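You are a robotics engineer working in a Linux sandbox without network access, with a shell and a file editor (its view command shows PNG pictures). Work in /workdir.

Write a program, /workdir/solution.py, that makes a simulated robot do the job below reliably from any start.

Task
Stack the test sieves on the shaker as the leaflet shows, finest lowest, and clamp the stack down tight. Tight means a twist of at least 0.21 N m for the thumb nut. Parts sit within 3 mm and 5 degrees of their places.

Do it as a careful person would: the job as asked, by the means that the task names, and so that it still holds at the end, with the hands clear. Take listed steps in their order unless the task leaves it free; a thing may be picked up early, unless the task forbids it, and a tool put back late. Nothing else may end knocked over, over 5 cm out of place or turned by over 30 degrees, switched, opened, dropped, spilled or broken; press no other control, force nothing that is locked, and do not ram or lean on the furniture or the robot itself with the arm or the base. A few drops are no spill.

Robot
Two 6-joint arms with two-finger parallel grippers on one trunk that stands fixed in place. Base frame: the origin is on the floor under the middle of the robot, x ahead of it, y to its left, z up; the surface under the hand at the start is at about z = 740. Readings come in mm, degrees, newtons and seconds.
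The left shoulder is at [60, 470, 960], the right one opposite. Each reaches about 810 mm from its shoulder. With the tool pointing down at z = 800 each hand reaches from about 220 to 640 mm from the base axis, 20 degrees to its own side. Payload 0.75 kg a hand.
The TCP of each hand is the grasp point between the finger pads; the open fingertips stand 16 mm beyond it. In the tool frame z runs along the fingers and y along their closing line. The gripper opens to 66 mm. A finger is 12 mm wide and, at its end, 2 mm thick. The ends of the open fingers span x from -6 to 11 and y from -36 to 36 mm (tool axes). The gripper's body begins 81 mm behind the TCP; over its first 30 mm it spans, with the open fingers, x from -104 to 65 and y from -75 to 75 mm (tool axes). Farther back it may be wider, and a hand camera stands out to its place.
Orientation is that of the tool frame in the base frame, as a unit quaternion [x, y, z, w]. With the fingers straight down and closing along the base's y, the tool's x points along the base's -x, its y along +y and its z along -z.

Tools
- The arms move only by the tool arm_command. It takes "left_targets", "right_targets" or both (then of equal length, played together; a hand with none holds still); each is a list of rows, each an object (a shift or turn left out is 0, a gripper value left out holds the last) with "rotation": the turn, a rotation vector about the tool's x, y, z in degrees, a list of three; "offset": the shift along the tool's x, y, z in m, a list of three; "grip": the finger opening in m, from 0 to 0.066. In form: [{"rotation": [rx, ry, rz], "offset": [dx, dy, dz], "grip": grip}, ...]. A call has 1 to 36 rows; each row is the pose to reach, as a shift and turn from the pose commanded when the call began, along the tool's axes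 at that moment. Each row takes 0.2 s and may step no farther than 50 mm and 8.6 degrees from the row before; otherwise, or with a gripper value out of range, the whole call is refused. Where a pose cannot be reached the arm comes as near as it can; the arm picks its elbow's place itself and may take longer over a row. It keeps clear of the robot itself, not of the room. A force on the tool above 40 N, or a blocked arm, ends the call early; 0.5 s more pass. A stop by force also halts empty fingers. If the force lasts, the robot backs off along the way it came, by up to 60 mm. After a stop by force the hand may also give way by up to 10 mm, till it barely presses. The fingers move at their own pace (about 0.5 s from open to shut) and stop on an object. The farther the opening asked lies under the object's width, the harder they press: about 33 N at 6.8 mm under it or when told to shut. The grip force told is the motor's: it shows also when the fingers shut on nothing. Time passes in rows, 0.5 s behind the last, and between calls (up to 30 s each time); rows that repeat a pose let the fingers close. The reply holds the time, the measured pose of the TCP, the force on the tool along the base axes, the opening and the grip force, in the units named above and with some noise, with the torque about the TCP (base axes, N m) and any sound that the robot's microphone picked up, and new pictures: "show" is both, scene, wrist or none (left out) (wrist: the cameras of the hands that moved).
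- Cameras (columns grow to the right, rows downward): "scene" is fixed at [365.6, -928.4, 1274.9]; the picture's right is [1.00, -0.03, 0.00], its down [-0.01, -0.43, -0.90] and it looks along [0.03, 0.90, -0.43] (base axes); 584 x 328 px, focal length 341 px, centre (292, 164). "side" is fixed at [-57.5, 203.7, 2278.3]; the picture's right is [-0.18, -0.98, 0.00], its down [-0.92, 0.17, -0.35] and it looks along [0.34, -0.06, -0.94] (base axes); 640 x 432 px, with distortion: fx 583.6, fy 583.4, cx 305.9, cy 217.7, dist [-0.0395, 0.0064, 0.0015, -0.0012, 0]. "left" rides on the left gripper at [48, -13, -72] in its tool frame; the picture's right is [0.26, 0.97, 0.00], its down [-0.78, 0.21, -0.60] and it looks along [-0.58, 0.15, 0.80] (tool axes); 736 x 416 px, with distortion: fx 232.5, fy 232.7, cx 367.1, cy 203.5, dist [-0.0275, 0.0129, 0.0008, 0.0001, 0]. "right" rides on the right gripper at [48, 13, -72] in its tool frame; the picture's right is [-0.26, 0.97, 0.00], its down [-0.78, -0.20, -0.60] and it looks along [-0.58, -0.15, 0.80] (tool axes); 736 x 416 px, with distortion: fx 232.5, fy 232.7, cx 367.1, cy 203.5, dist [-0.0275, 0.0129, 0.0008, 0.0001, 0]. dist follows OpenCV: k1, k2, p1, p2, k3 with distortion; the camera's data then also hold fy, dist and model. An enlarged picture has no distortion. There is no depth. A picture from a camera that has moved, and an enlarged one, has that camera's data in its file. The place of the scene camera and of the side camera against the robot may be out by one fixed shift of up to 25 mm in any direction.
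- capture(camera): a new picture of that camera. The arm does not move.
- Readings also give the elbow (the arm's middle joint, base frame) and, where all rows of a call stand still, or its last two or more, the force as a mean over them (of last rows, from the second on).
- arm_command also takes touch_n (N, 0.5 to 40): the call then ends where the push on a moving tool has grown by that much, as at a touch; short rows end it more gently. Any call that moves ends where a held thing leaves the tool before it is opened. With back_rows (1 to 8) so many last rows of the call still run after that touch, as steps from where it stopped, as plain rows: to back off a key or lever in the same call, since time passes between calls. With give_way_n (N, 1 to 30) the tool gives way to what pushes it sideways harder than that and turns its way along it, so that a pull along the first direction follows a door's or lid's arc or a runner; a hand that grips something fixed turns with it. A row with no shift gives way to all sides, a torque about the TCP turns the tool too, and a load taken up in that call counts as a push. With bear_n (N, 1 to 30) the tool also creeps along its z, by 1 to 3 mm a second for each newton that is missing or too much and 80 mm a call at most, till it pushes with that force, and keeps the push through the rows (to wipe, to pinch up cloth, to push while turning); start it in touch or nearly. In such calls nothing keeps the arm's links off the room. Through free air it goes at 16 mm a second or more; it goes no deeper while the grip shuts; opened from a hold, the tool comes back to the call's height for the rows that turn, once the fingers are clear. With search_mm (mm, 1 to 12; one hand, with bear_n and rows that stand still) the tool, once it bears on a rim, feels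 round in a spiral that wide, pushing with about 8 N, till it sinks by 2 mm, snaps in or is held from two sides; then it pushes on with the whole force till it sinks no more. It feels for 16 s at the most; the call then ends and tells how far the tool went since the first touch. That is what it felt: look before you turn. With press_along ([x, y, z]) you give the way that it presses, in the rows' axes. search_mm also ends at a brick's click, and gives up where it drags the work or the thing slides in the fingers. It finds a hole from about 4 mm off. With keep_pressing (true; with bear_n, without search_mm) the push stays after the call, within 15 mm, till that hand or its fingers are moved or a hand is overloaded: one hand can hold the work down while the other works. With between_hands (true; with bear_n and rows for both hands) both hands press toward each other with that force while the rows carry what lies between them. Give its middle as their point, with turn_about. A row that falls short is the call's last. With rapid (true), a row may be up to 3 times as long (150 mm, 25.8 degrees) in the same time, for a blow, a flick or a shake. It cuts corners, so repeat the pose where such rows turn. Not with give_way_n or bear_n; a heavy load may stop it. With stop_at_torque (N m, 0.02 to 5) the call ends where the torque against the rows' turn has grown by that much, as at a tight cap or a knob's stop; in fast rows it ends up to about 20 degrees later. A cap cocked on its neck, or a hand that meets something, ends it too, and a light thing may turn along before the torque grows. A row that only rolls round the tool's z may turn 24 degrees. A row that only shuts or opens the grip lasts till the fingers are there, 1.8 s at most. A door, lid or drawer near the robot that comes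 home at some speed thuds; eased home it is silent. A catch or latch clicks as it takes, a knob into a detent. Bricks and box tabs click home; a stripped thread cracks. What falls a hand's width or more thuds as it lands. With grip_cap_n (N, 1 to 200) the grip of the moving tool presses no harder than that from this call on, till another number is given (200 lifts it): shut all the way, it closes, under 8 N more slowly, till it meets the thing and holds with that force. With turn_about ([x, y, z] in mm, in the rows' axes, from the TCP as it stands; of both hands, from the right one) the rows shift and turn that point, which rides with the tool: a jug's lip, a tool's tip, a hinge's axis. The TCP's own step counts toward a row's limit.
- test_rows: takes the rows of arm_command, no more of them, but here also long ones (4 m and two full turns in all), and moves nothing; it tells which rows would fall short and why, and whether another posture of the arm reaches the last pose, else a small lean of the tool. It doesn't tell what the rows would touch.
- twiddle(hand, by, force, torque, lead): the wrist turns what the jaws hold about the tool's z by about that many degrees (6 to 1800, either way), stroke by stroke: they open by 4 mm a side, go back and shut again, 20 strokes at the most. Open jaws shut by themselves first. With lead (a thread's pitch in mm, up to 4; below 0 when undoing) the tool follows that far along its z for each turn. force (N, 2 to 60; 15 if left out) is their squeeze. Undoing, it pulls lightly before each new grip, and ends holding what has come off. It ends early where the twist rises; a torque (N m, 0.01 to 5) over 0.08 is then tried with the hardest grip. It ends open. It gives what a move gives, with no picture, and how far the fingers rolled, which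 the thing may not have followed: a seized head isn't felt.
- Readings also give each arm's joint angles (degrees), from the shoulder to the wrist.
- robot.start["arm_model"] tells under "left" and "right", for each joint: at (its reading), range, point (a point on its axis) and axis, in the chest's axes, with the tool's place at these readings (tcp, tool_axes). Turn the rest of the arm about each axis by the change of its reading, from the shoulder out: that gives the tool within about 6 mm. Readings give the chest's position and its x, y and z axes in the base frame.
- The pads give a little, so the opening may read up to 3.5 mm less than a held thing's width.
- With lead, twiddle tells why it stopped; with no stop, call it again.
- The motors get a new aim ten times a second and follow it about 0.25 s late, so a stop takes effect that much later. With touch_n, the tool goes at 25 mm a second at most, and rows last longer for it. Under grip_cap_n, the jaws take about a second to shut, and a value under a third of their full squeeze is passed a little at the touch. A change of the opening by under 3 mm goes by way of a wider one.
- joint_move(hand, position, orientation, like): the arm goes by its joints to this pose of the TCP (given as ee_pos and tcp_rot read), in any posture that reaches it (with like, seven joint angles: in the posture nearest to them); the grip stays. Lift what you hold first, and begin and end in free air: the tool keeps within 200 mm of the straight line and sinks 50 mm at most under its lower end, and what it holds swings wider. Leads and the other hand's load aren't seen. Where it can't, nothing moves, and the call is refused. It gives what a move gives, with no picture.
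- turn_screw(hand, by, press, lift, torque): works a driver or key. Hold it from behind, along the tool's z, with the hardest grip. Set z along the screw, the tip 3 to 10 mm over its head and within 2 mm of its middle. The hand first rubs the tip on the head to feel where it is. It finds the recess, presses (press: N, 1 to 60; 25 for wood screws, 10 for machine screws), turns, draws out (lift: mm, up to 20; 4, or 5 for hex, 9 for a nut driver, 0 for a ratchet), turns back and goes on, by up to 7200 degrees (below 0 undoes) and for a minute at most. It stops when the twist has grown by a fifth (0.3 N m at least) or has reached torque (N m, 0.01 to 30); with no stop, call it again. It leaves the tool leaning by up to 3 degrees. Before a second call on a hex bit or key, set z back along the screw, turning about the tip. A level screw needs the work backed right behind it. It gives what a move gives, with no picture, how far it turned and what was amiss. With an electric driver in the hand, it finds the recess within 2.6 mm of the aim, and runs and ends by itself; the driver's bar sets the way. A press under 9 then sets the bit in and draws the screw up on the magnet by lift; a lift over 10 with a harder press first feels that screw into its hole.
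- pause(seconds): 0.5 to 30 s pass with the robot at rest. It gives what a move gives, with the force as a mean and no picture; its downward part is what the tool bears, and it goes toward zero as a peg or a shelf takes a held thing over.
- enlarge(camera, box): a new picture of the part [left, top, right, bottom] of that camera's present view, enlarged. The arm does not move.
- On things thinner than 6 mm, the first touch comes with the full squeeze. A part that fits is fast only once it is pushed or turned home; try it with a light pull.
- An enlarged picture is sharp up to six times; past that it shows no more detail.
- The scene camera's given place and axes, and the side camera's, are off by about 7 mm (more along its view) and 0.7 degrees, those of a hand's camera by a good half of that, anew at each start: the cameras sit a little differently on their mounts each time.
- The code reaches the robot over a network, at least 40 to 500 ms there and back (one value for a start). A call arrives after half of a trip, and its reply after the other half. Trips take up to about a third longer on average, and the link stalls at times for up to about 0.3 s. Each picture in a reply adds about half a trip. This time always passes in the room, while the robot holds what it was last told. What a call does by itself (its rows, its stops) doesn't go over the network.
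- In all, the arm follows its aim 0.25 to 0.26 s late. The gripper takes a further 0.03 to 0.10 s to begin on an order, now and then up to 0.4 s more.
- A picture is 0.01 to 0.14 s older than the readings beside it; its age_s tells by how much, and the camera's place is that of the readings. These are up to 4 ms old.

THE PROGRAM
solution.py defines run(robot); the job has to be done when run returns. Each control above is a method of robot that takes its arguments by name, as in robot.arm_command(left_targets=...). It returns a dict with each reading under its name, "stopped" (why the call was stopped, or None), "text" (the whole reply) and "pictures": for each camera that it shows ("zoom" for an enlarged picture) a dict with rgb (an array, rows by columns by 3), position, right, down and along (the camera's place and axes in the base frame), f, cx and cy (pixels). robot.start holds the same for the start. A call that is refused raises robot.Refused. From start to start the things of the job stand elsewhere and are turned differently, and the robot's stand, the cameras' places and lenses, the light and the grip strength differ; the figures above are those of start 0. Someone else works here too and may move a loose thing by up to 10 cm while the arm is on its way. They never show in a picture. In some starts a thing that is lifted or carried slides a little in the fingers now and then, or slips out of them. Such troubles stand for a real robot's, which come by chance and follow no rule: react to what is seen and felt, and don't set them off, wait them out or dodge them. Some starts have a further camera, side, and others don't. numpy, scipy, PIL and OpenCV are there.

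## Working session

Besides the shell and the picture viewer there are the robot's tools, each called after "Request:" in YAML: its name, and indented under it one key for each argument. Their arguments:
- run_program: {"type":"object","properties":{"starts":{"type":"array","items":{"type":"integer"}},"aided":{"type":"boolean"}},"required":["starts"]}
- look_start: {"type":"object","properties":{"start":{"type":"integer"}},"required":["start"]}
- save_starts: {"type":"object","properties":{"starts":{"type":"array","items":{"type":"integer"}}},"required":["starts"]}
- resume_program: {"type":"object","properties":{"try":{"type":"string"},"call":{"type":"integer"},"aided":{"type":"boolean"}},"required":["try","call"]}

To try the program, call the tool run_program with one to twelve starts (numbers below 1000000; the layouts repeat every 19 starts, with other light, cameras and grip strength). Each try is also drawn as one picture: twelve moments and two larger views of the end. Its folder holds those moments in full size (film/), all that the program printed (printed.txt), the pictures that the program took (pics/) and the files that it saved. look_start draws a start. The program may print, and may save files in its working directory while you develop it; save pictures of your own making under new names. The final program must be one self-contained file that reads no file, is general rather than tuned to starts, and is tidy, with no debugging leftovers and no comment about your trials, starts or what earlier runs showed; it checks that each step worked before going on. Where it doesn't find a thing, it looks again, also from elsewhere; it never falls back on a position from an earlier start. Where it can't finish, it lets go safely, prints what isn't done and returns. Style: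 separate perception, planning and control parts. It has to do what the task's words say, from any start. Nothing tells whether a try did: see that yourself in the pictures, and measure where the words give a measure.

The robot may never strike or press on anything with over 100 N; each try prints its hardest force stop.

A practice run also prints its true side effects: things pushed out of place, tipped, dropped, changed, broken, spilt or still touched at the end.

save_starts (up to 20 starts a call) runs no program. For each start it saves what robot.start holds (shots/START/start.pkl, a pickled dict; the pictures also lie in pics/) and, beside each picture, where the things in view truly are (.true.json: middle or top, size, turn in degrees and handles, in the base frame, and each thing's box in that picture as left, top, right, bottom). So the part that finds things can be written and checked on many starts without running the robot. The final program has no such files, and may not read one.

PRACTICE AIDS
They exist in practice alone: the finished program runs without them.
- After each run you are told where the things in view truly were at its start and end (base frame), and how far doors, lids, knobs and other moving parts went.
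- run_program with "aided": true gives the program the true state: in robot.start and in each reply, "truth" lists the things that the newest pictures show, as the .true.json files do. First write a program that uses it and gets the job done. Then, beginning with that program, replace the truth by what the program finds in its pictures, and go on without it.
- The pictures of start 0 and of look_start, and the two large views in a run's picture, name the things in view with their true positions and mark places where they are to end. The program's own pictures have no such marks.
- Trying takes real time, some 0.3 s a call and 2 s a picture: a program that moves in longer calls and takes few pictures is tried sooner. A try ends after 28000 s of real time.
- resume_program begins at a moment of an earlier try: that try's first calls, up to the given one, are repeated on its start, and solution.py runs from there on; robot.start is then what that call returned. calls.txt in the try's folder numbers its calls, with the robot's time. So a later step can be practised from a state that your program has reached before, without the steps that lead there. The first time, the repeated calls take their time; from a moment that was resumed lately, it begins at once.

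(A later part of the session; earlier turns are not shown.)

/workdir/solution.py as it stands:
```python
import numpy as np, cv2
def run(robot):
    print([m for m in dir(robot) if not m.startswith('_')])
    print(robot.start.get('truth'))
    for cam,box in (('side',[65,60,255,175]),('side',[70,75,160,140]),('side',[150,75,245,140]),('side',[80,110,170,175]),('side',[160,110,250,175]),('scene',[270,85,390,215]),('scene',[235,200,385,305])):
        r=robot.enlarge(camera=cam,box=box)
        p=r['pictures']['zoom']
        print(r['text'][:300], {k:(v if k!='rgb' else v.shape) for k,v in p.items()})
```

Request:
run_program:
  starts: [0]
  aided: true

```text
start 0: the program ran to its end; ended at 1 s after 7 calls; force stops 0; side effects: none; picture: runs/002_start0/film.png
truly, at the start (base frame, mm): catch pan middle [408.0, 396.0, 752.0], turned 129.0 degrees; test sieve middle [492.0, -106.0, 752.0], turned -23.0 degrees; test sieve middle [334.0, 263.0, 752.0], turned -137.0 degrees; test sieve middle [561.0, -237.0, 752.0], turned 145.0 degrees; test sieve middle [585.0, 254.0, 752.0], turned -15.0 degrees; test sieve middle [380.0, -232.0, 752.0], turned 4.0 degrees; test sieve middle [461.0, 272.0, 752.0], turned -30.0 degrees; test sieve middle [341.0, 77.0, 752.0], turned -62.0 degrees; sieve cover middle [550.0, 438.0, 753.0], turned 21.0 degrees; clamp yoke middle [444.0, -385.0, 747.0], turned 144.0 degrees; thumb nut middle [621.0, 72.0, 749.0], turned -150.0 degrees; thumb nut middle [302.0, -266.0, 749.0], turned -118.0 degrees
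truly, at the end (base frame, mm): catch pan middle [408.0, 396.0, 752.0], turned 129.0 degrees; test sieve middle [492.0, -106.0, 752.0], turned -23.0 degrees; test sieve middle [334.0, 263.0, 752.0], turned -137.0 degrees; test sieve middle [561.0, -237.0, 752.0], turned 145.0 degrees; test sieve middle [585.0, 254.0, 752.0], turned -15.0 degrees; test sieve middle [380.0, -232.0, 752.0], turned 4.0 degrees; test sieve middle [461.0, 272.0, 752.0], turned -30.0 degrees; test sieve middle [341.0, 77.0, 752.0], turned -62.0 degrees; sieve cover middle [550.0, 438.0, 753.0], turned 21.0 degrees; clamp yoke middle [444.0, -385.0, 747.0], turned 144.0 degrees; thumb nut middle [621.0, 72.0, 749.0], turned -150.0 degrees; thumb nut middle [302.0, -266.0, 749.0], turned -118.0 degrees
0, 747.0], 'size': [190.0, 24.0, 14.0], 'yaw': 144.0, 'tilt': 0, 'foot_top_z': [740.0, 754.0]}, {'name': 'thumb nut', 'centre': [621.0, 72.0, 749.0], 'size': [32.0, 32.0, 18.0], 'yaw': -150.0, 'tilt': 0, 'foot_top_z': [740.0, 758.0]}, {'name': 'thumb nut', 'centre': [302.0, -266.0, 749.0], 'size': [32.0, 32.0, 18.0], 'yaw': -118.0, 'tilt': 0, 'foot_top_z': [740.0, 758.0]}]
3.33 times; it has an f, cx and cy of its own {'position': array([ -57.5,  203.7, 2278.3]), 'right': array([-0.1824, -0.9832,  0.    ]), 'down': array([-0.9217,  0.171 , -0.3482]), 'along': array([ 0.3423, -0.0635, -0.9374]), 'f': 1944.6, 'cx': 809.7, 'cy': 554.4, 'age_s': 0.036, 'rgb': (435, 640, 3)}
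6.58 times; it has an f, cx and cy of its own {'position': array([ -57.5,  203.7, 2278.3]), 'right': array([-0.1824, -0.9832,  0.    ]), 'down': array([-0.9217,  0.171 , -0.3482]), 'along': array([ 0.3423, -0.0635, -0.9374]), 'f': 3839.8, 'cx': 1583.4, 'cy': 948.3, 'age_s': 0.046, 'rgb': (435, 640, 3)}
6.61 times; it has an f, cx and cy of its own {'position': array([ -57.5,  203.7, 2278.3]), 'right': array([-0.1824, -0.9832,  0.    ]), 'down': array([-0.9217,  0.171 , -0.3482]), 'along': array([ 0.3423, -0.0635, -0.9374]), 'f': 3859.8, 'cx': 1039.4, 'cy': 949.8, 'age_s': 0.023, 'rgb': (435, 640, 3)}
6.61 times; it has an f, cx and cy of its own {'position': array([ -57.5,  203.7, 2278.3]), 'right': array([-0.1824, -0.9832,  0.    ]), 'down': array([-0.9217,  0.171 , -0.3482]), 'along': array([ 0.3423, -0.0635, -0.9374]), 'f': 3859.8, 'cx': 1521.8, 'cy': 718.6, 'age_s': 0.023, 'rgb': (435, 640, 3)}
6.65 times; it has an f, cx and cy of its own {'position': array([ -57.5,  203.7, 2278.3]), 'right': array([-0.1824, -0.9832,  0.    ]), 'down': array([-0.9217,  0.171 , -0.3482]), 'along': array([ 0.3423, -0.0635, -0.9374]), 'f': 3880.1, 'cx': 992.4, 'cy': 719.5, 'age_s': 0.033, 'rgb': (435, 640, 3)}
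2.52 times; it has an f, cx and cy of its own {'position': array([ 365.6, -928.4, 1274.9]), 'right': array([ 0.9995, -0.0322,  0.    ]), 'down': array([-0.0137, -0.4263, -0.9045]), 'along': array([ 0.0291,  0.904 , -0.4265]), 'f': 860.0, 'cx': 196.1, 'cy': 199.3, 'age_s': 0.025, 'rgb': (328, 584, 3)}
3.12 times; it has an f, cx and cy of its own {'position': array([ 365.6, -928.4, 1274.9]), 'right': array([ 0.9995, -0.0322,  0.    ]), 'down': array([-0.0137, -0.4263, -0.9045]), 'along': array([ 0.0291,  0.904 , -0.4265]), 'f': 1064.7, 'cx': 235.8, 'cy': -112.5, 'age_s': 0.026, 'rgb': (328, 584, 3)}
```

```bash
cd /workdir; ls runs/002_start0 runs/002_start0/*/; head -c 600 runs/002_start0/printed.txt; cat runs/002_start0/calls.txt; cat > tmp/grid.py <<'E'
import sys,cv2,numpy as np
out=sys.argv[1]; n=int(sys.argv[2]); sc=float(sys.argv[3]); fs=sys.argv[4:]
ims=[cv2.imread(f) for f in fs]
h=max(i.shape[0] for i in ims); w=max(i.shape[1] for i in ims)
L=[]
for f,i in zip(fs,ims):
    c=np.zeros((h,w,3),np.uint8); c[:i.shape[0],:i.shape[1]]=i
    c=cv2.resize(c,None,fx=sc,fy=sc,interpolation=cv2.INTER_AREA if sc<1 else cv2.INTER_CUBIC)
    cv2.putText(c,f.split('/')[-1][:-4],(3,14),0,0.45,(0,255,255),1); L.append(c)
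while len(L)%n: L.append(L[0]*0)
cv2.imwrite(out,np.vstack([np.hstack(L[i:i+n]) for i in range(0,len(L),n)]))
E
python3 tmp/grid.py tmp/a.png 2 1.2 $(ls runs/002_start0/pics/*zoom*.png | tail -6)
```

```text
runs/002_start0:
calls.txt
film
film.png
pics
printed.txt
solution.py

runs/002_start0/film/:
00_0s.png
01_0s.png
02_0s.png
03_0s.png
04_0s.png
05_0s.png
06_1s.png
07_1s.png
08_1s.png
09_1s.png
10_1s.png
11_1s.png

runs/002_start0/pics/:
000_left.json
000_left.png
000_right.json
000_right.png
000_scene.json
000_scene.png
000_side.json
000_side.png
001_zoom.json
001_zoom.png
002_zoom.json
002_zoom.png
003_zoom.json
003_zoom.png
004_zoom.json
004_zoom.png
005_zoom.json
005_zoom.png
006_zoom.json
006_zoom.png
007_zoom.json
007_zoom.png
['Refused', 'start']
[{'name': 'catch pan', 'centre': [408.0, 396.0, 752.0], 'size': [77.0, 77.0, 24.0], 'yaw': 129.0, 'tilt': 0, 'foot_top_z': [740.0, 764.0]}, {'name': 'test sieve', 'centre': [492.0, -106.0, 752.0], 'size': [77.0, 77.0, 24.0], 'yaw': -23.0, 'tilt': 0, 'foot_top_z': [740.0, 764.0]}, {'name': 'test sieve', 'centre': [334.0, 263.0, 752.0], 'size': [77.0, 77.0, 24.0], 'yaw': -137.0, 'tilt': 0, 'foot_top_z': [740.0, 764.0]}, {'name': 'test sieve', 'centre': [561.0, -237.0, 752.0], 'size': [77.0, 77.0, 24.0], 'yaw': 145.0, 'tilt': 0, 'foot_top_z': [740.0, 764.0]}, {'name': 'test s1 0.1 s enlarge
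2 0.2 s enlarge
3 0.3 s enlarge
4 0.4 s enlarge
5 0.5 s enlarge
6 0.6 s enlarge
7 0.7 s enlarge
```

View /workdir/tmp/a.png

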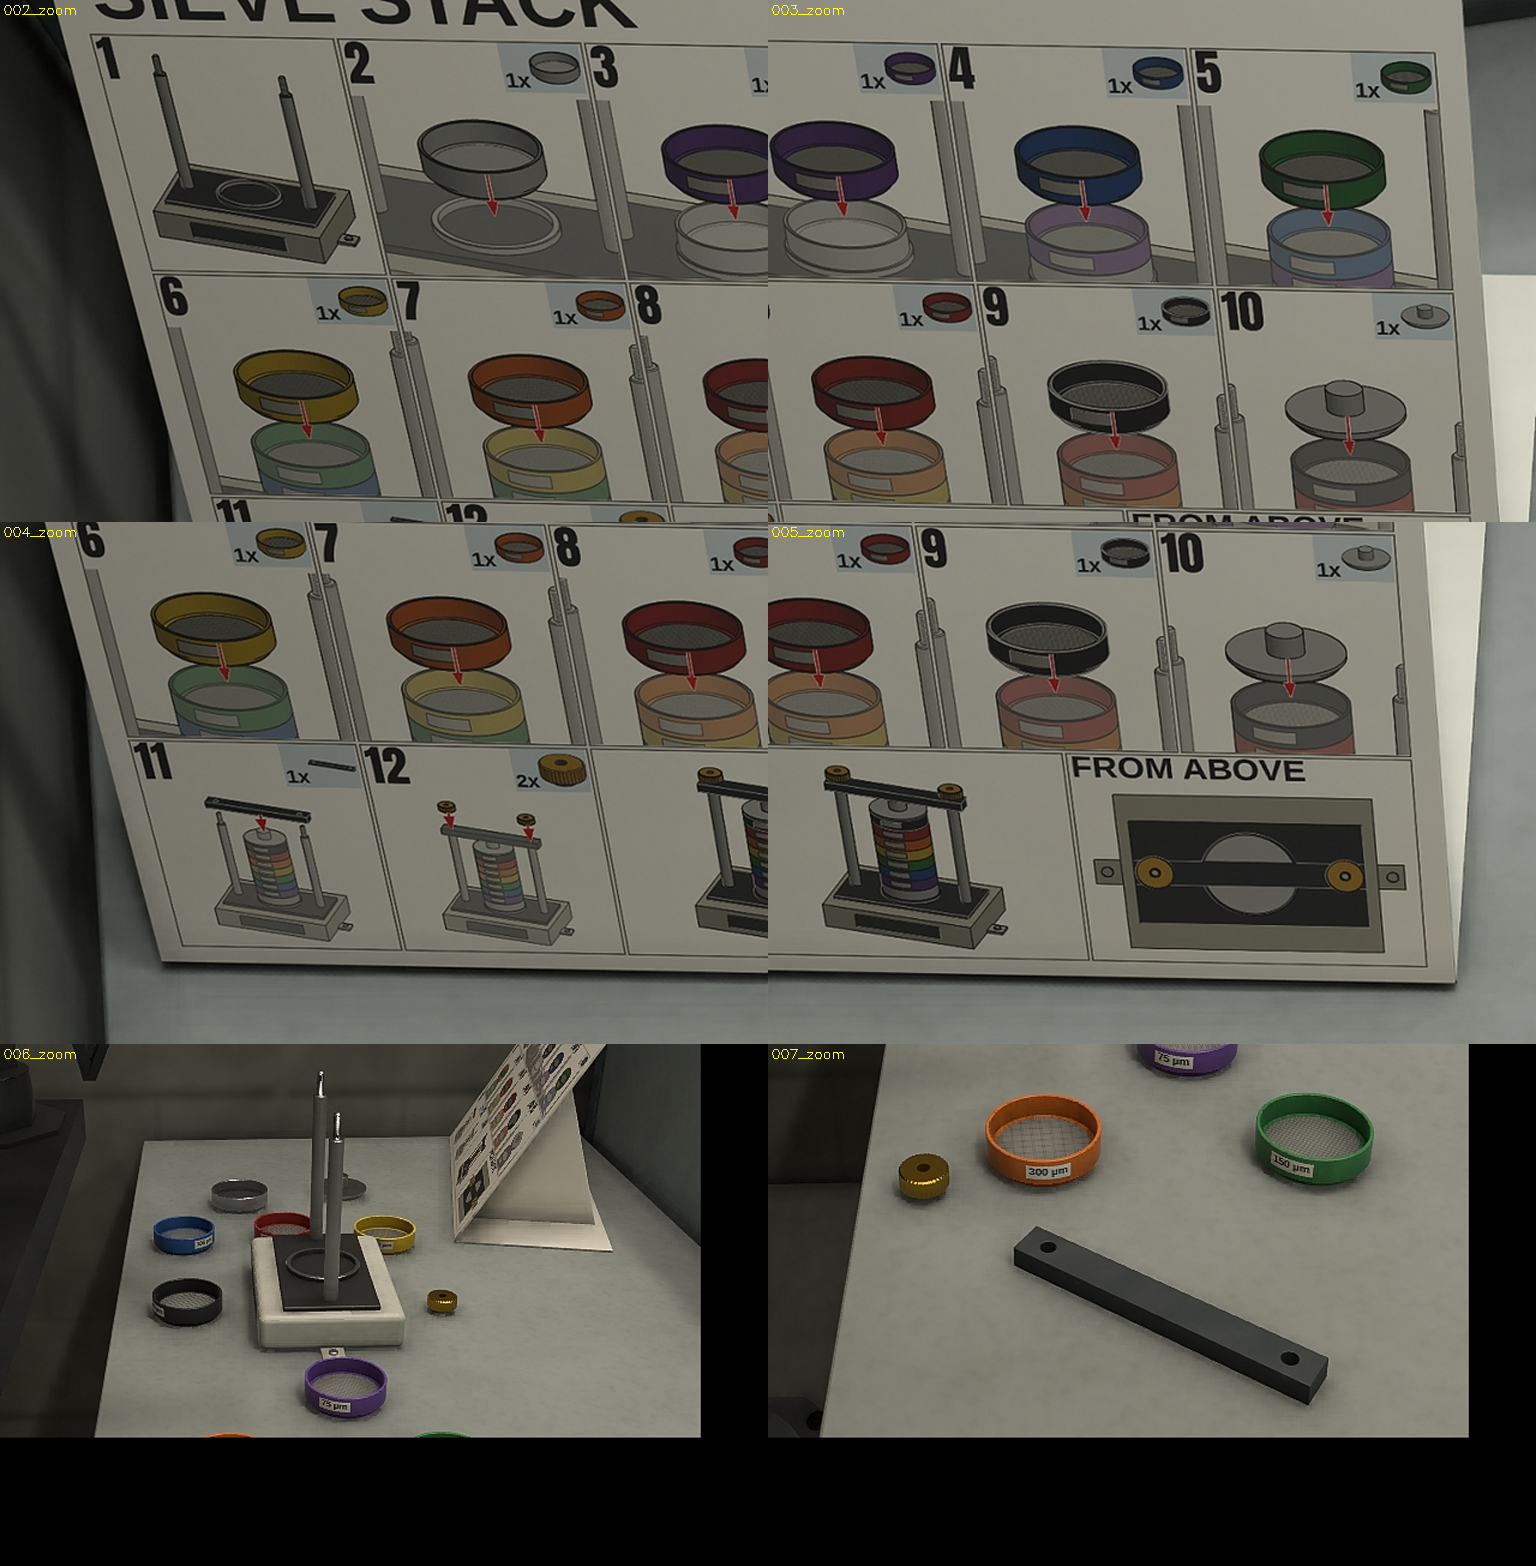

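```bash
cd /workdir; mkdir -p dev; cat > dev/base.py <<'E'
import numpy as np, cv2, pickle, os, time
from scipy.spatial.transform import Rotation as Rot
np.set_printoptions(precision=2,suppress=True,linewidth=200)
def down(yaw=0,lean=0,side=0):
    return Rot.from_euler('z',yaw,degrees=True)*Rot.from_quat([0,1,0,0])*Rot.from_euler('y',lean,degrees=True)*Rot.from_euler('x',side,degrees=True)
class Rig:
    def __init__(s,robot):
        s.robot=robot; s.r=robot.start; s.log=[]
    def pose(s,h): return np.array(s.r[h+'_ee_pos']),Rot.from_quat(s.r[h+'_tcp_rot'])
    def cmd(s,**k):
        s.r=s.robot.arm_command(**k); return s.r
    def move(s,h,p,R,grip=None,step=30,astep=7,hold=0,**k):
        p0,R0=s.pose(h)
        d=R0.inv().apply(np.array(p,float)-p0); w=(R0.inv()*R).as_rotvec(degrees=True)
        n=int(max(1,np.ceil(np.linalg.norm(d)/step),np.ceil(np.linalg.norm(w)/astep)))
        rows=[dict(offset=list(d*i/n/1000),rotation=list(w*i/n)) for i in range(1,n+1)]
        rows+=[dict(rows[-1]) for _ in range(hold)]
        if grip is not None:
            for r in rows: r['grip']=grip/1000
        s.cmd(**{h+'_targets':rows},**k)
        p1,R1=s.pose(h)
        print(h,'t',s.r['time'],'err',p1-p,(R1*R.inv()).as_rotvec(degrees=True),'F',s.r[h+'_wrist_force'],'w',s.r[h+'_gripper_width'],s.r['stopped'])
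    def keep(s,name,r,cam):
        p=dict(r['pictures'][cam]); p['read']={k:v for k,v in s.r.items() if k not in('pictures','text')}; p['name']=name
        s.log.append(p); return p
    def cap(s,cam,name=''):
        return s.keep(name or cam,s.robot.capture(camera=cam),cam)
    def zoom(s,cam,box,name=''):
        return s.keep(name or cam+'z',s.robot.enlarge(camera=cam,box=[float(b) for b in box]),'zoom')
    def zoom_at(s,cam,pic,P,half,name=''):
        d=np.array(P)-pic['position']; z=d@pic['along']
        u=pic['cx']+pic['f']*(d@pic['right'])/z; v=pic['cy']+pic['f']*(d@pic['down'])/z; a=half*pic['f']/z
        H,W=pic['rgb'].shape[:2]
        return s.zoom(cam,[max(0,u-a),max(0,v-a*H/W),min(W,u+a),min(H,v+a*H/W)],name)
    def save(s):
        pickle.dump(s.log,open('log.pkl','wb'))
E
cat > dev/e1.py <<'E'
def run(robot):
    print(os.getcwd(), os.path.exists('/workdir/dev'))
    g=Rig(robot); S=robot.start['pictures']
    P=[400,-330,930]
    g.move('left',[330,330,1080],down())
    for yaw in (0,90):
        for i in range(3): g.move('right',P,down(yaw))
        g.zoom_at('scene',S['scene'],[P[0],P[1],P[2]+110],240,'scene%d'%yaw)
        g.zoom_at('side',S['side'],[P[0],P[1],P[2]+110],200,'side%d'%yaw)
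        g.cap('right')
    print(g.r['text'])
    g.move('right',P,down(90),grip=6,hold=3)
    g.zoom_at('scene',S['scene'],[P[0],P[1],P[2]+110],240,'scene90c')
    g.zoom_at('scene',S['scene'],[P[0],P[1],P[2]+30],100,'scene90cc')
    g.cap('right')
    g.move('right',P,down(0),grip=6,hold=3)
    g.zoom_at('scene',S['scene'],[P[0],P[1],P[2]+30],100,'scene0cc')
    g.zoom_at('side',S['side'],[480,80,850],200,'shaker')
    g.zoom_at('scene',S['scene'],[480,80,980],150,'shaker')
    g.save()
E
cat dev/base.py dev/e1.py > solution.py
```

```text
(no output)
```

Request:
run_program:
  starts: [0]

```text
start 0: the program ran to its end; ended at 17 s after 21 calls; force stops 0; side effects: none; picture: runs/003_start0/film.png
truly, at the start (base frame, mm): catch pan middle [408.0, 396.0, 752.0], turned 129.0 degrees; test sieve middle [492.0, -106.0, 752.0], turned -23.0 degrees; test sieve middle [334.0, 263.0, 752.0], turned -137.0 degrees; test sieve middle [561.0, -237.0, 752.0], turned 145.0 degrees; test sieve middle [585.0, 254.0, 752.0], turned -15.0 degrees; test sieve middle [380.0, -232.0, 752.0], turned 4.0 degrees; test sieve middle [461.0, 272.0, 752.0], turned -30.0 degrees; test sieve middle [341.0, 77.0, 752.0], turned -62.0 degrees; sieve cover middle [550.0, 438.0, 753.0], turned 21.0 degrees; clamp yoke middle [444.0, -385.0, 747.0], turned 144.0 degrees; thumb nut middle [621.0, 72.0, 749.0], turned -150.0 degrees; thumb nut middle [302.0, -266.0, 749.0], turned -118.0 degrees
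truly, at the end (base frame, mm): catch pan middle [408.0, 396.0, 752.0], turned 129.0 degrees; test sieve middle [492.0, -106.0, 752.0], turned -23.0 degrees; test sieve middle [334.0, 263.0, 752.0], turned -137.0 degrees; test sieve middle [561.0, -237.0, 752.0], turned 145.0 degrees; test sieve middle [585.0, 254.0, 752.0], turned -15.0 degrees; test sieve middle [380.0, -232.0, 752.0], turned 4.0 degrees; test sieve middle [461.0, 272.0, 752.0], turned -30.0 degrees; test sieve middle [341.0, 77.0, 752.0], turned -62.0 degrees; sieve cover middle [550.0, 438.0, 753.0], turned 21.0 degrees; clamp yoke middle [444.0, -385.0, 747.0], turned 144.0 degrees; thumb nut middle [621.0, 72.0, 749.0], turned -150.0 degrees; thumb nut middle [302.0, -266.0, 749.0], turned -118.0 degrees
/workdir/runs/003_start0 True
left t 1.8 err [ 1.2 -2.1 -1.1] [-0.34  0.23  0.23] F [6.3, -4.0, 3.3] w 66.0 None
right t 4.6 err [1.  4.1 3.5] [ 0.8  -0.34 -0.34] F [1.6, 0.2, 2.8] w 66.2 None
right t 5.3 err [-1.3  0.5 -1.4] [0.23 0.34 0.23] F [-1.8, -0.1, 0.5] w 66.2 None
right t 6.1 err [-0.4 -1.  -1.8] [0.   0.11 0.34] F [2.8, 0.6, 1.6] w 66.2 None
right t 9.6 err [-0.7 -1.8 -2. ] [-0.24  0.24 -0.97] F [-1.8, -0.7, -0.3] w 66.2 None
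right t 10.4 err [-1.1 -1.3 -1.9] [-0.08  0.24  0.32] F [0.2, 0.0, -0.7] w 66.2 None
right t 11.2 err [-0.7 -1.  -0.5] [-0.16  0.32  0.32] F [-2.9, -2.5, -2.9] w 66.2 None
time: 11.2
left_ee_pos: [329.9, 328.5, 1078.7]
left_tcp_rot: [-0.002, 1.0, -0.003, -0.004]
left_wrist_force: [4.2, -2.7, 1.5]
left_ft_torque: [-0.01, -0.08, 0.12]
left_gripper_width: 66.0
left_grasp_force: 0.1
left_joint angles: [27.3, -10.2, 0.0, 97.8, 0.6, 92.6, 27.5]
left_elbow: [66.8, 467.9, 1264.4]
right_ee_pos: [399.3, -331.0, 929.5]
right_tcp_rot: [0.709, -0.705, -0.001, 0.003]
right_wrist_force: [-2.9, -2.5, -2.9]
right_ft_torque: [0.1, -0.06, 0.05]
right_gripper_width: 66.2
right_grasp_force: 0.0
right_joint angles: [22.3, 6.7, 0.0, 107.3, -0.1, 66.4, -68.0]
right_elbow: [150.5, -434.0, 1253.4]
right joints allow a turn about the tool's z of: [240.0, -100.0]
chest position: [0.0, 0.1, 960.0]
chest axes: [[1.0, 0.0, 0.0], [0.0, 1.0, 0.0], [0.0, 0.0, 1.0]]
right t 12.9 err [ 0.9  0.1 -0.4] [ 0.08 -0.08  0.32] F [1.9, -1.1, -1.8] w 5.7 None
right t 17.0 err [0.3 1.5 0. ] [-0.11 -0.11 -0.34] F [-0.6, -0.6, -3.2] w 5.7 None
```

```bash
cd /workdir; d=$(ls -d runs/* | tail -1); ls $d $d/pics/*.png; cat $d/printed.txt
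```

```text
runs/003_start0/pics/000_left.png
runs/003_start0/pics/000_right.png
runs/003_start0/pics/000_scene.png
runs/003_start0/pics/000_side.png
runs/003_start0/pics/006_zoom.png
runs/003_start0/pics/007_zoom.png
runs/003_start0/pics/008_right.png
runs/003_start0/pics/013_zoom.png
runs/003_start0/pics/014_zoom.png
runs/003_start0/pics/015_right.png
runs/003_start0/pics/017_zoom.png
runs/003_start0/pics/018_zoom.png
runs/003_start0/pics/019_right.png
runs/003_start0/pics/022_zoom.png
runs/003_start0/pics/023_zoom.png
runs/003_start0/pics/024_zoom.png

runs/003_start0:
calls.txt
film
film.png
log.pkl
pics
printed.txt
solution.py
/workdir/runs/003_start0 True
left t 1.8 err [ 1.2 -2.1 -1.1] [-0.34  0.23  0.23] F [6.3, -4.0, 3.3] w 66.0 None
right t 4.6 err [1.  4.1 3.5] [ 0.8  -0.34 -0.34] F [1.6, 0.2, 2.8] w 66.2 None
right t 5.3 err [-1.3  0.5 -1.4] [0.23 0.34 0.23] F [-1.8, -0.1, 0.5] w 66.2 None
right t 6.1 err [-0.4 -1.  -1.8] [0.   0.11 0.34] F [2.8, 0.6, 1.6] w 66.2 None
right t 9.6 err [-0.7 -1.8 -2. ] [-0.24  0.24 -0.97] F [-1.8, -0.7, -0.3] w 66.2 None
right t 10.4 err [-1.1 -1.3 -1.9] [-0.08  0.24  0.32] F [0.2, 0.0, -0.7] w 66.2 None
right t 11.2 err [-0.7 -1.  -0.5] [-0.16  0.32  0.32] F [-2.9, -2.5, -2.9] w 66.2 None
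time: 11.2
left_ee_pos: [329.9, 328.5, 1078.7]
left_tcp_rot: [-0.002, 1.0, -0.003, -0.004]
left_wrist_force: [4.2, -2.7, 1.5]
left_ft_torque: [-0.01, -0.08, 0.12]
left_gripper_width: 66.0
left_grasp_force: 0.1
left_joint angles: [27.3, -10.2, 0.0, 97.8, 0.6, 92.6, 27.5]
left_elbow: [66.8, 467.9, 1264.4]
right_ee_pos: [399.3, -331.0, 929.5]
right_tcp_rot: [0.709, -0.705, -0.001, 0.003]
right_wrist_force: [-2.9, -2.5, -2.9]
right_ft_torque: [0.1, -0.06, 0.05]
right_gripper_width: 66.2
right_grasp_force: 0.0
right_joint angles: [22.3, 6.7, 0.0, 107.3, -0.1, 66.4, -68.0]
right_elbow: [150.5, -434.0, 1253.4]
right joints allow a turn about the tool's z of: [240.0, -100.0]
chest position: [0.0, 0.1, 960.0]
chest axes: [[1.0, 0.0, 0.0], [0.0, 1.0, 0.0], [0.0, 0.0, 1.0]]
right t 12.9 err [ 0.9  0.1 -0.4] [ 0.08 -0.08  0.32] F [1.9, -1.1, -1.8] w 5.7 None
right t 17.0 err [0.3 1.5 0. ] [-0.11 -0.11 -0.34] F [-0.6, -0.6, -3.2] w 5.7 None
```

```bash
cd /workdir; p=runs/003_start0/pics; python3 tmp/grid.py tmp/a.png 3 1 $p/006_zoom.png $p/013_zoom.png $p/017_zoom.png $p/007_zoom.png $p/014_zoom.png $p/023_zoom.png $p/018_zoom.png $p/022_zoom.png $p/024_zoom.png; python3 - <<'E'
import cv2,numpy as np
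a=cv2.imread('tmp/a.png'); cv2.imwrite('tmp/a.png',((a/255.)**0.6*255).astype(np.uint8))
E
python3 tmp/grid.py tmp/b.png 2 1 $p/008_right.png $p/019_right.png
```

```text
(no output)
```

View /workdir/tmp/a.png

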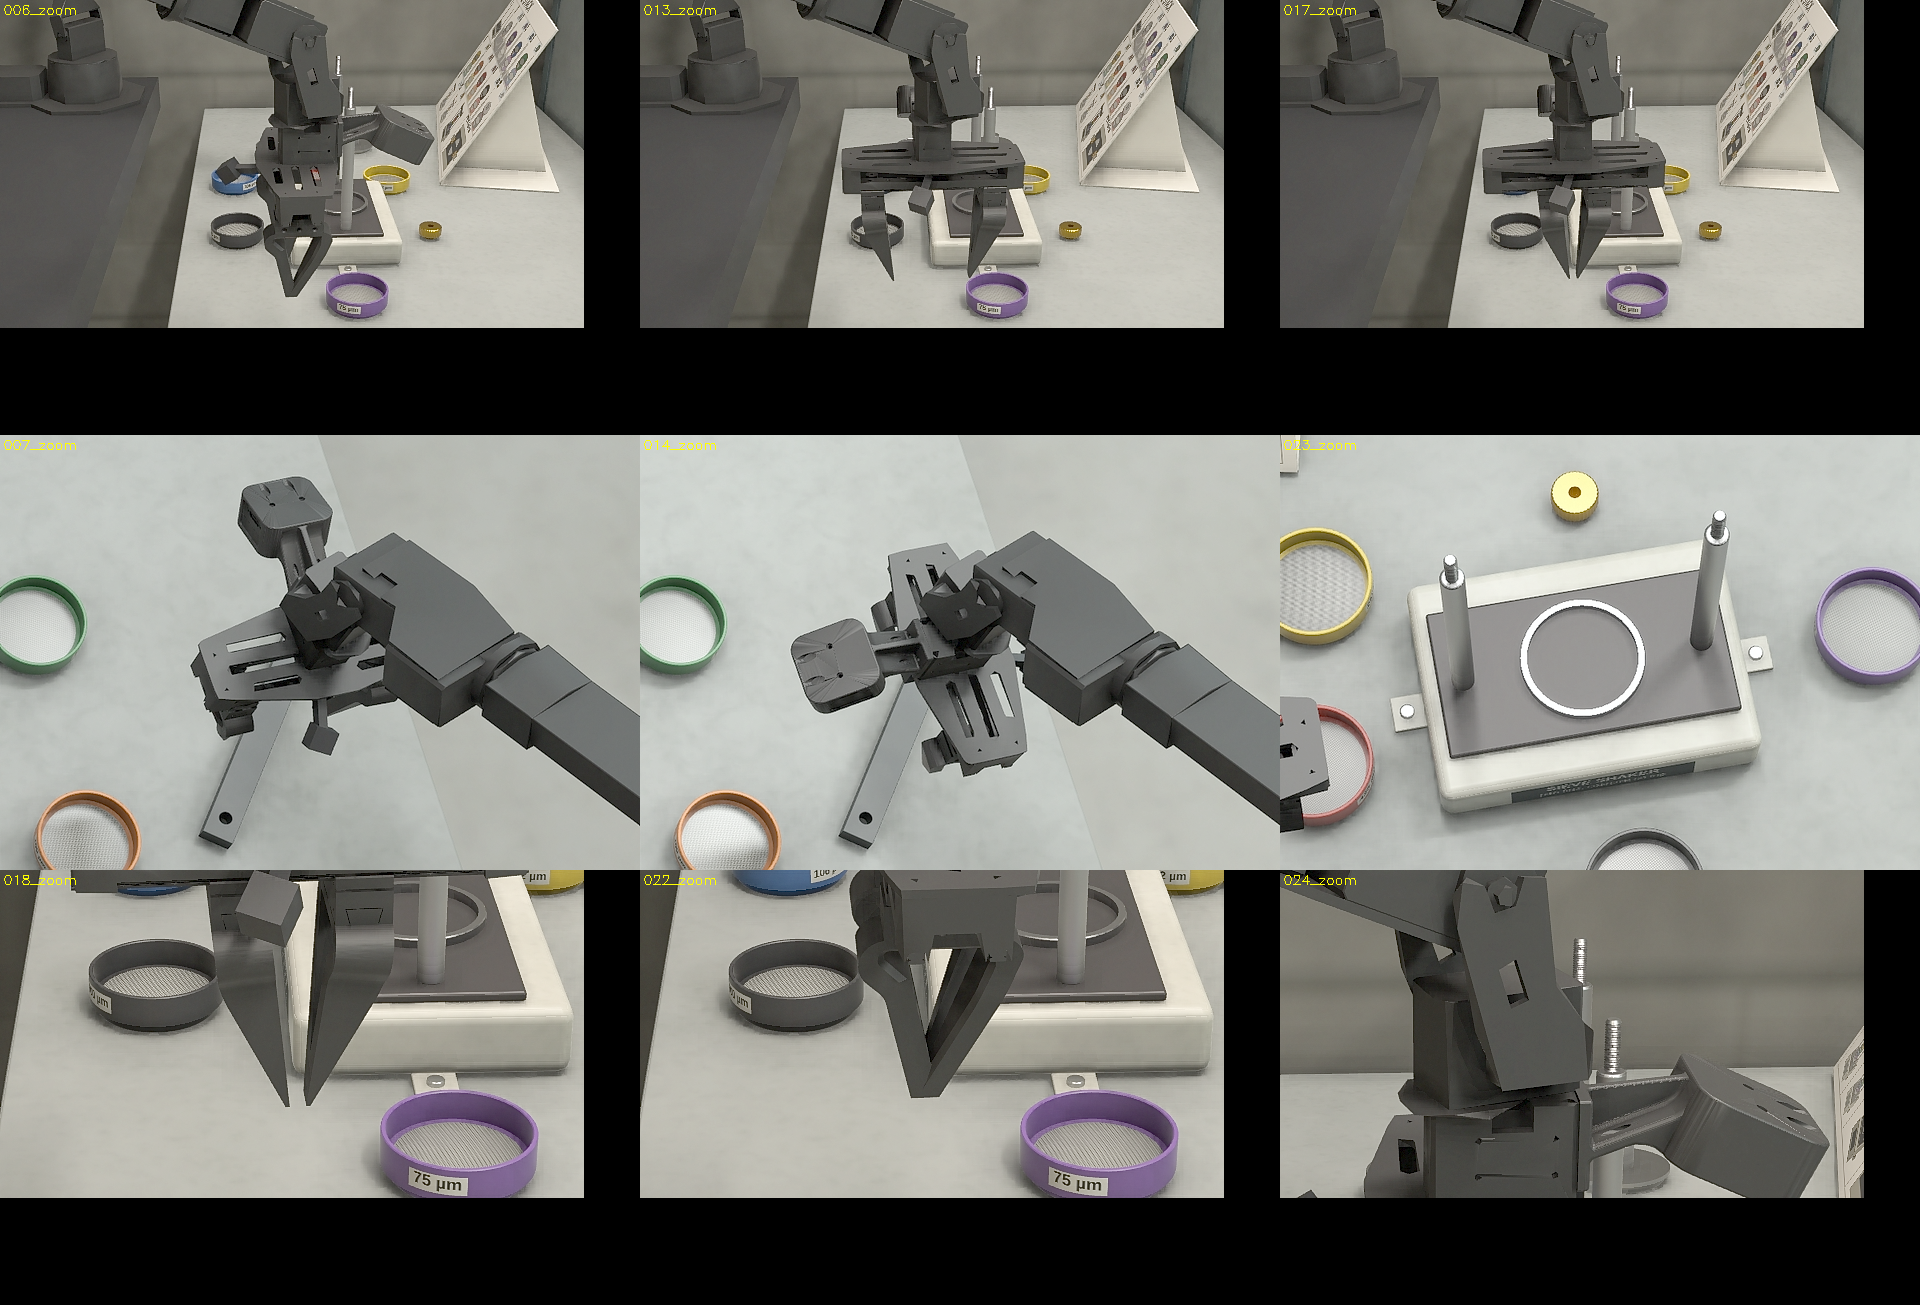

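View /workdir/tmp/b.png

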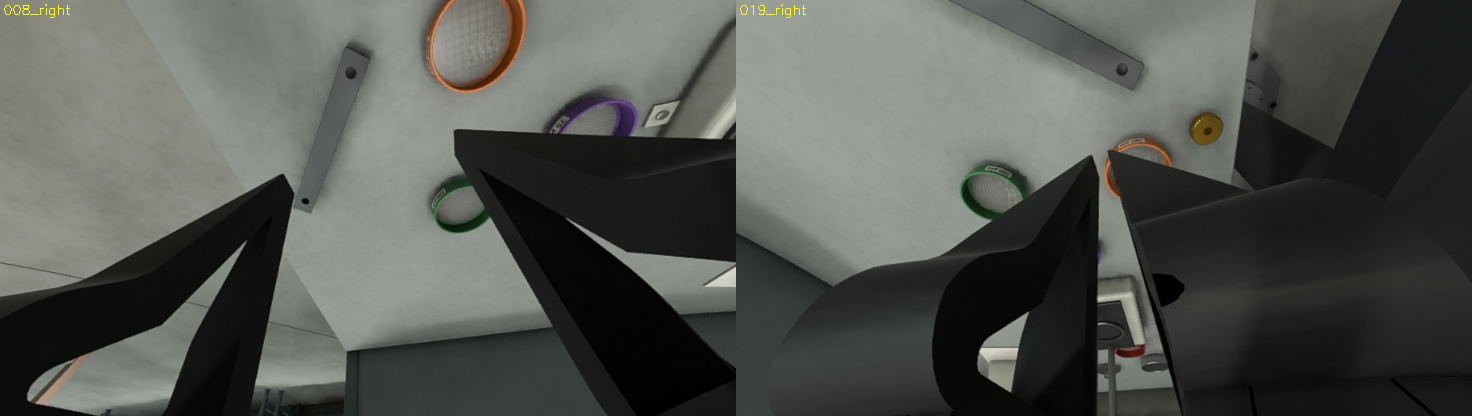

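View /workdir/runs/003_start0/film.png

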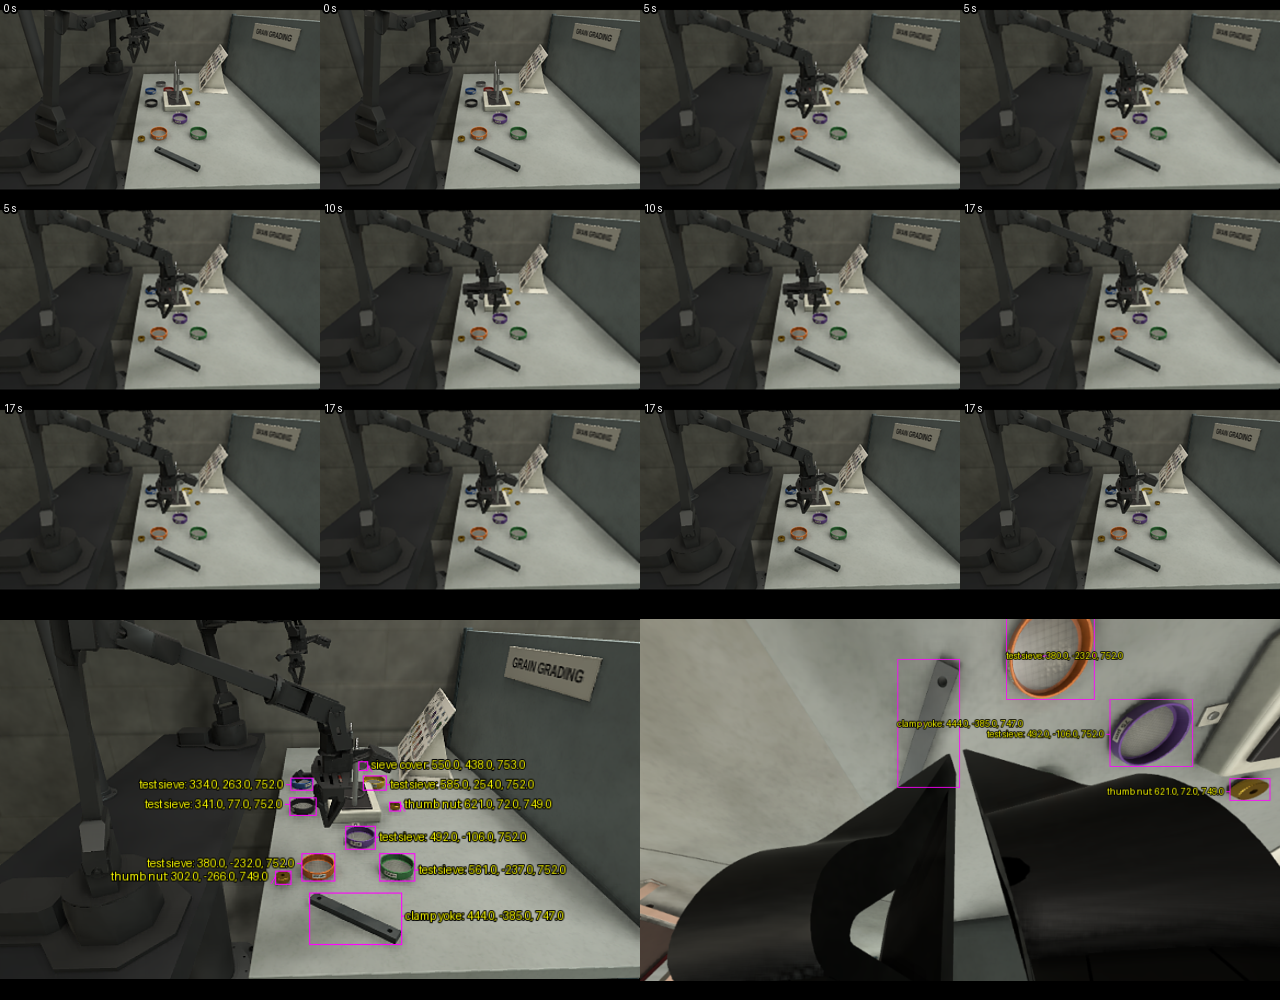

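```bash
cd /workdir; cat > tmp/camerr.py <<'E'
import pickle, numpy as np, json, cv2
from scipy.spatial.transform import Rotation as Rot
from scipy.optimize import least_squares
np.set_printoptions(precision=1,suppress=True,linewidth=200)
def proj(p,P,R,t):
    X=(P-t)@R; x=X[:,0]/X[:,2]; y=X[:,1]/X[:,2]
    if 'dist' in p:
        k1,k2,p1,p2,k3=p['dist']; r=x*x+y*y; k=1+k1*r+k2*r*r+k3*r**3
        x,y=x*k+2*p1*x*y+p2*(r+2*x*x),y*k+p1*(r+2*y*y)+2*p2*x*y
    return np.c_[p['f']*x+p['cx'],p.get('fy',p['f'])*y+p['cy']]
a=np.linspace(0,2*np.pi,60)
for s in range(19):
    d=pickle.load(open(f'shots/{s}/start.pkl','rb'))
    for c in ('left','right'):
        p=d['pictures'][c]; R0=np.c_[p['right'],p['down'],p['along']]; t0=p['position']
        T=[t for t in json.load(open(f'shots/{s}/pics/000_{c}.true.json'))['things'] if t['name'] in('test sieve','catch pan','thumb nut')]
        def res(x):
            R=Rot.from_rotvec(x[3:],degrees=True).as_matrix()@R0; o=[]
            for t in T:
                r=t['size'][0]/2; z0,z1=t['foot_top_z']
                if r>20: z0+=4
                P=np.vstack([np.c_[t['centre'][0]+r*np.cos(a),t['centre'][1]+r*np.sin(a),0*a+z] for z in(z0,z1)])
                u=proj(p,P,R,t0+x[:3]); o+=list(np.r_[u.min(0),u.max(0)]-t['box'])
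            return np.r_[o,x[:3]/30]
        r=least_squares(res,np.zeros(6),loss='soft_l1',f_scale=1)
        r=least_squares(res,r.x,loss='cauchy',f_scale=0.7)
        R=Rot.from_rotvec(r.x[3:],degrees=True)
        tcp=np.array(d[c+'_ee_pos'])
        print(s,c[0],len(T),'cam',r.x[:3],'rot',r.x[3:],'tcp',t0+r.x[:3]+R.apply(tcp-t0)-tcp,'med',np.round(np.median(abs(r.fun)),2), p.get('dist'), p['cx'],p['cy'])
E
python3 tmp/camerr.py
```

```text
Traceback (most recent call last):
  File "/workdir/tmp/camerr.py", line 25, in <module>
    r=least_squares(res,np.zeros(6),loss='soft_l1',f_scale=1)
  File "/workdir/tmp/camerr.py", line 23, in res
    u=proj(p,P,R,t0+x[:3]); o+=list(np.r_[u.min(0),u.max(0)]-t['box'])
                                                             ~^^^^^^^
KeyError: 'box'
```

```bash
cd /workdir; sed -i "s/'catch pan','thumb nut')\]/'catch pan','thumb nut') and 'box' in t]/" tmp/camerr.py; sed -i "s/, p.get('dist'), p\['cx'\],p\['cy'\])/)/" tmp/camerr.py; python3 tmp/camerr.py
```

```text
0 l 9 cam [ -4.1 -13.   -9.6] rot [ 1.2 -5.9  1. ] tcp [  2.9 -10.6  -4. ] med 0.37
0 r 9 cam [ 3.2 -5.8 -4.3] rot [1.4 0.9 2.7] tcp [ 2.6 -1.8 -5.3] med 0.37
1 l 8 cam [  3.5  -0.7 -10.5] rot [ 3.1 -2.1 -1. ] tcp [ 6.4  2.3 -8. ] med 0.3
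1 r 8 cam [-6.5  1.2  5.3] rot [1.1 0.2 4.5] tcp [-5.8  6.4  4.9] med 0.19
2 l 9 cam [-5.3 -5.2  6.2] rot [-2.9  2.4  2.9] tcp [-9.  -6.7  3.7] med 0.2
2 r 8 cam [-14.1 -20.8 -22.2] rot [ 1.1 -3.9 -1.6] tcp [ -9.7 -20.8 -19.1] med 0.69
3 l 9 cam [ -2.5  -6.4 -11. ] rot [-0.1 -2.6  2.7] tcp [ 0.1 -4.3 -8.7] med 0.35
3 r 9 cam [-11.7   3.2   0.2] rot [ 4.2  0.2 -2.9] tcp [-12.6   6.2  -0.9] med 0.19
4 l 9 cam [-7.6 -5.5  4.4] rot [ 1.1 -3.8  0.2] tcp [-2.8 -4.   8. ] med 0.34
4 r 9 cam [-14.    1.4   3.6] rot [ 1.5 -1.6  1.2] tcp [-11.7   4.4   4.7] med 0.34
5 l 9 cam [-5.5 10.4  8.2] rot [-2.3  3.5  0.4] tcp [-10.2   7.7   4.9] med 0.32
5 r 7 cam [ 5.3 -0.3  3.7] rot [1.  3.  0.2] tcp [1.4 1.2 1.1] med 0.18
6 l 8 cam [ 1.6  4.1 -5.1] rot [ 0.4  1.8 -3.8] tcp [ 0.1  1.4 -6.5] med 0.23
6 r 9 cam [ 1.6 -3.   4.6] rot [-0.   0.9 -2.4] tcp [-0.1 -4.9  3.8] med 0.19
7 l 9 cam [70.7  1.6 37. ] rot [2.3 9.1 2.1] tcp [58.   6.1 31.2] med 2.42
7 r 9 cam [-3.9 -1.   4.4] rot [1.  1.6 0.9] tcp [-5.8  1.1  2.9] med 0.27
8 l 8 cam [ 1.8 -0.1 -5.7] rot [ 0.4  0.  -0.7] tcp [ 2.  -0.1 -5.6] med 0.19
8 r 10 cam [ 4.7 -1.1 -3.8] rot [ 3.8  2.9 -1.6] tcp [ 0.5  2.6 -6.9] med 0.4
9 l 7 cam [2.9 6.3 3.2] rot [-2.8  2.7  1.5] tcp [-1.   3.8  0.4] med 0.23
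9 r 9 cam [ 0.5 -0.1  2.3] rot [0.3 2.  1. ] tcp [-1.9  1.2  0.6] med 0.35
10 l 8 cam [ 3.5  0.1 -2.7] rot [1.1 0.1 0.2] tcp [ 3.3  1.6 -2.6] med 0.38
10 r 7 cam [-8.3 -6.1 10.6] rot [4.8 1.3 1.8] tcp [-9.6  1.6  8.7] med 0.44
11 l 8 cam [-6.3 -0.1 -2.4] rot [-3.2  0.2  0.4] tcp [-6.6 -3.9 -3.2] med 0.45
11 r 9 cam [-2.9  9.3 -4.1] rot [-2.4 -3.4 -1.2] tcp [ 1.   5.3 -0.5] med 0.32
12 l 9 cam [79.3 30.4 26. ] rot [-3.  11.7  1.2] tcp [63.2 27.2 17.2] med 1.94
12 r 9 cam [-1.8  3.5  0.7] rot [ 0.5 -0.5  1.1] tcp [-0.9  5.   1. ] med 0.22
13 l 7 cam [-0.3  4.1  3. ] rot [ 0.4  0.4 -4.2] tcp [-0.   1.1  2.8] med 0.29
13 r 9 cam [-3.8  0.7 -6.2] rot [-0.7 -2.8 -1. ] tcp [-0.4 -1.  -3.6] med 0.4
14 l 9 cam [-7.4  9.4 -6.5] rot [-0.7  0.2 -5.8] tcp [-6.6  3.8 -6.8] med 0.29
14 r 7 cam [-3.5  4.7  0. ] rot [-2.  -3.5 -3.2] tcp [-0.1 -0.5  3.6] med 0.22
15 l 9 cam [1.  0.9 1.3] rot [0.4 1.3 2.9] tcp [-1.5  3.8  0.3] med 0.26
15 r 8 cam [-2.6 -6.   1.4] rot [ 0.4  1.2 -0.7] tcp [-4.3 -6.   0.3] med 0.2
16 l 9 cam [-6.7 -9.3 -1.1] rot [-0.6 -3.5  1.7] tcp [-2.8 -8.5  1.7] med 0.31
16 r 8 cam [  2.5 -12.2   8. ] rot [3.1 4.4 2.2] tcp [-2.9 -6.3  4. ] med 0.33
17 l 8 cam [-2.7 -6.6 -0.7] rot [ 0.1 -2.5  0.8] tcp [ 0.1 -5.7  1.5] med 0.28
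17 r 7 cam [-7.7  3.8 -3.5] rot [ 0.6 -0.1  2.3] tcp [-7.1  6.5 -3.5] med 0.26
18 l 8 cam [  1.8  -3.4 -13.4] rot [ 1.7 -3.1  0.9] tcp [  5.4  -0.5 -10.3] med 0.33
18 r 8 cam [ 4.4  0.  -1.2] rot [-1.3  1.3 -1.4] tcp [ 2.3 -2.8 -1.9] med 0.24
```

```bash
cd /workdir; cat > dev/e2.py <<'E'
def run(robot):
    g=Rig(robot)
    def view(h,p,R,items):
        g.move(h,p,R); g.move(h,p,R)
        pic=g.cap(h)
        for n,P,half in items:
            try: g.zoom_at(h,pic,P,half,n)
            except robot.Refused as e: print(n,e)
    g.move('left',[330,380,1080],down())
    view('right',[400,-200,1000],down(),[('orange',[380,-232,752],70),('nut',[302,-266,749],50),('yoke',[444,-385,747],150)])
    view('right',[400,-110,860],down(0,-20),[('purple',[492,-106,752],70)])
    view('right',[400,-110,830],down(0,-45),[('purple',[492,-106,752],70)])
    view('right',[390,-232,830],down(0,0),[('orange',[380,-232,752],70)])
    view('right',[310,-266,810],down(0,0),[('nut',[302,-266,749],40)])
    view('right',[450,-385,850],down(-35,0),[('yoke',[380,-340,754],40),('yoke',[508,-430,754],40)])
    g.move('right',[330,-100,1000],down())
    view('right',[340,70,900],down(0,-35),[('ring',[480,80,785],80),('shaker',[480,80,785],190)])
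    view('right',[380,70,1040],down(0,-35),[('ring',[480,80,785],90),('postL',[480,160,1000],50),('postR',[480,0,1000],50)])
    view('right',[490,70,1080],down(0,0),[('ring',[480,80,785],90),('postL',[480,160,1000],50),('postR',[480,0,1000],50)])
    g.move('right',[330,-200,1080],down())
    view('left',[420,400,840],down(0,0),[('pan',[408,396,752],70)])
    view('left',[470,440,830],down(0,-40),[('cover',[550,438,752],70)])
    view('left',[560,440,850],down(0,0),[('cover',[550,438,752],70)])
    g.move('left',[400,400,1000],down())
    g.save()
E
cat dev/base.py dev/e2.py > solution.py
```

```text
(no output)
```

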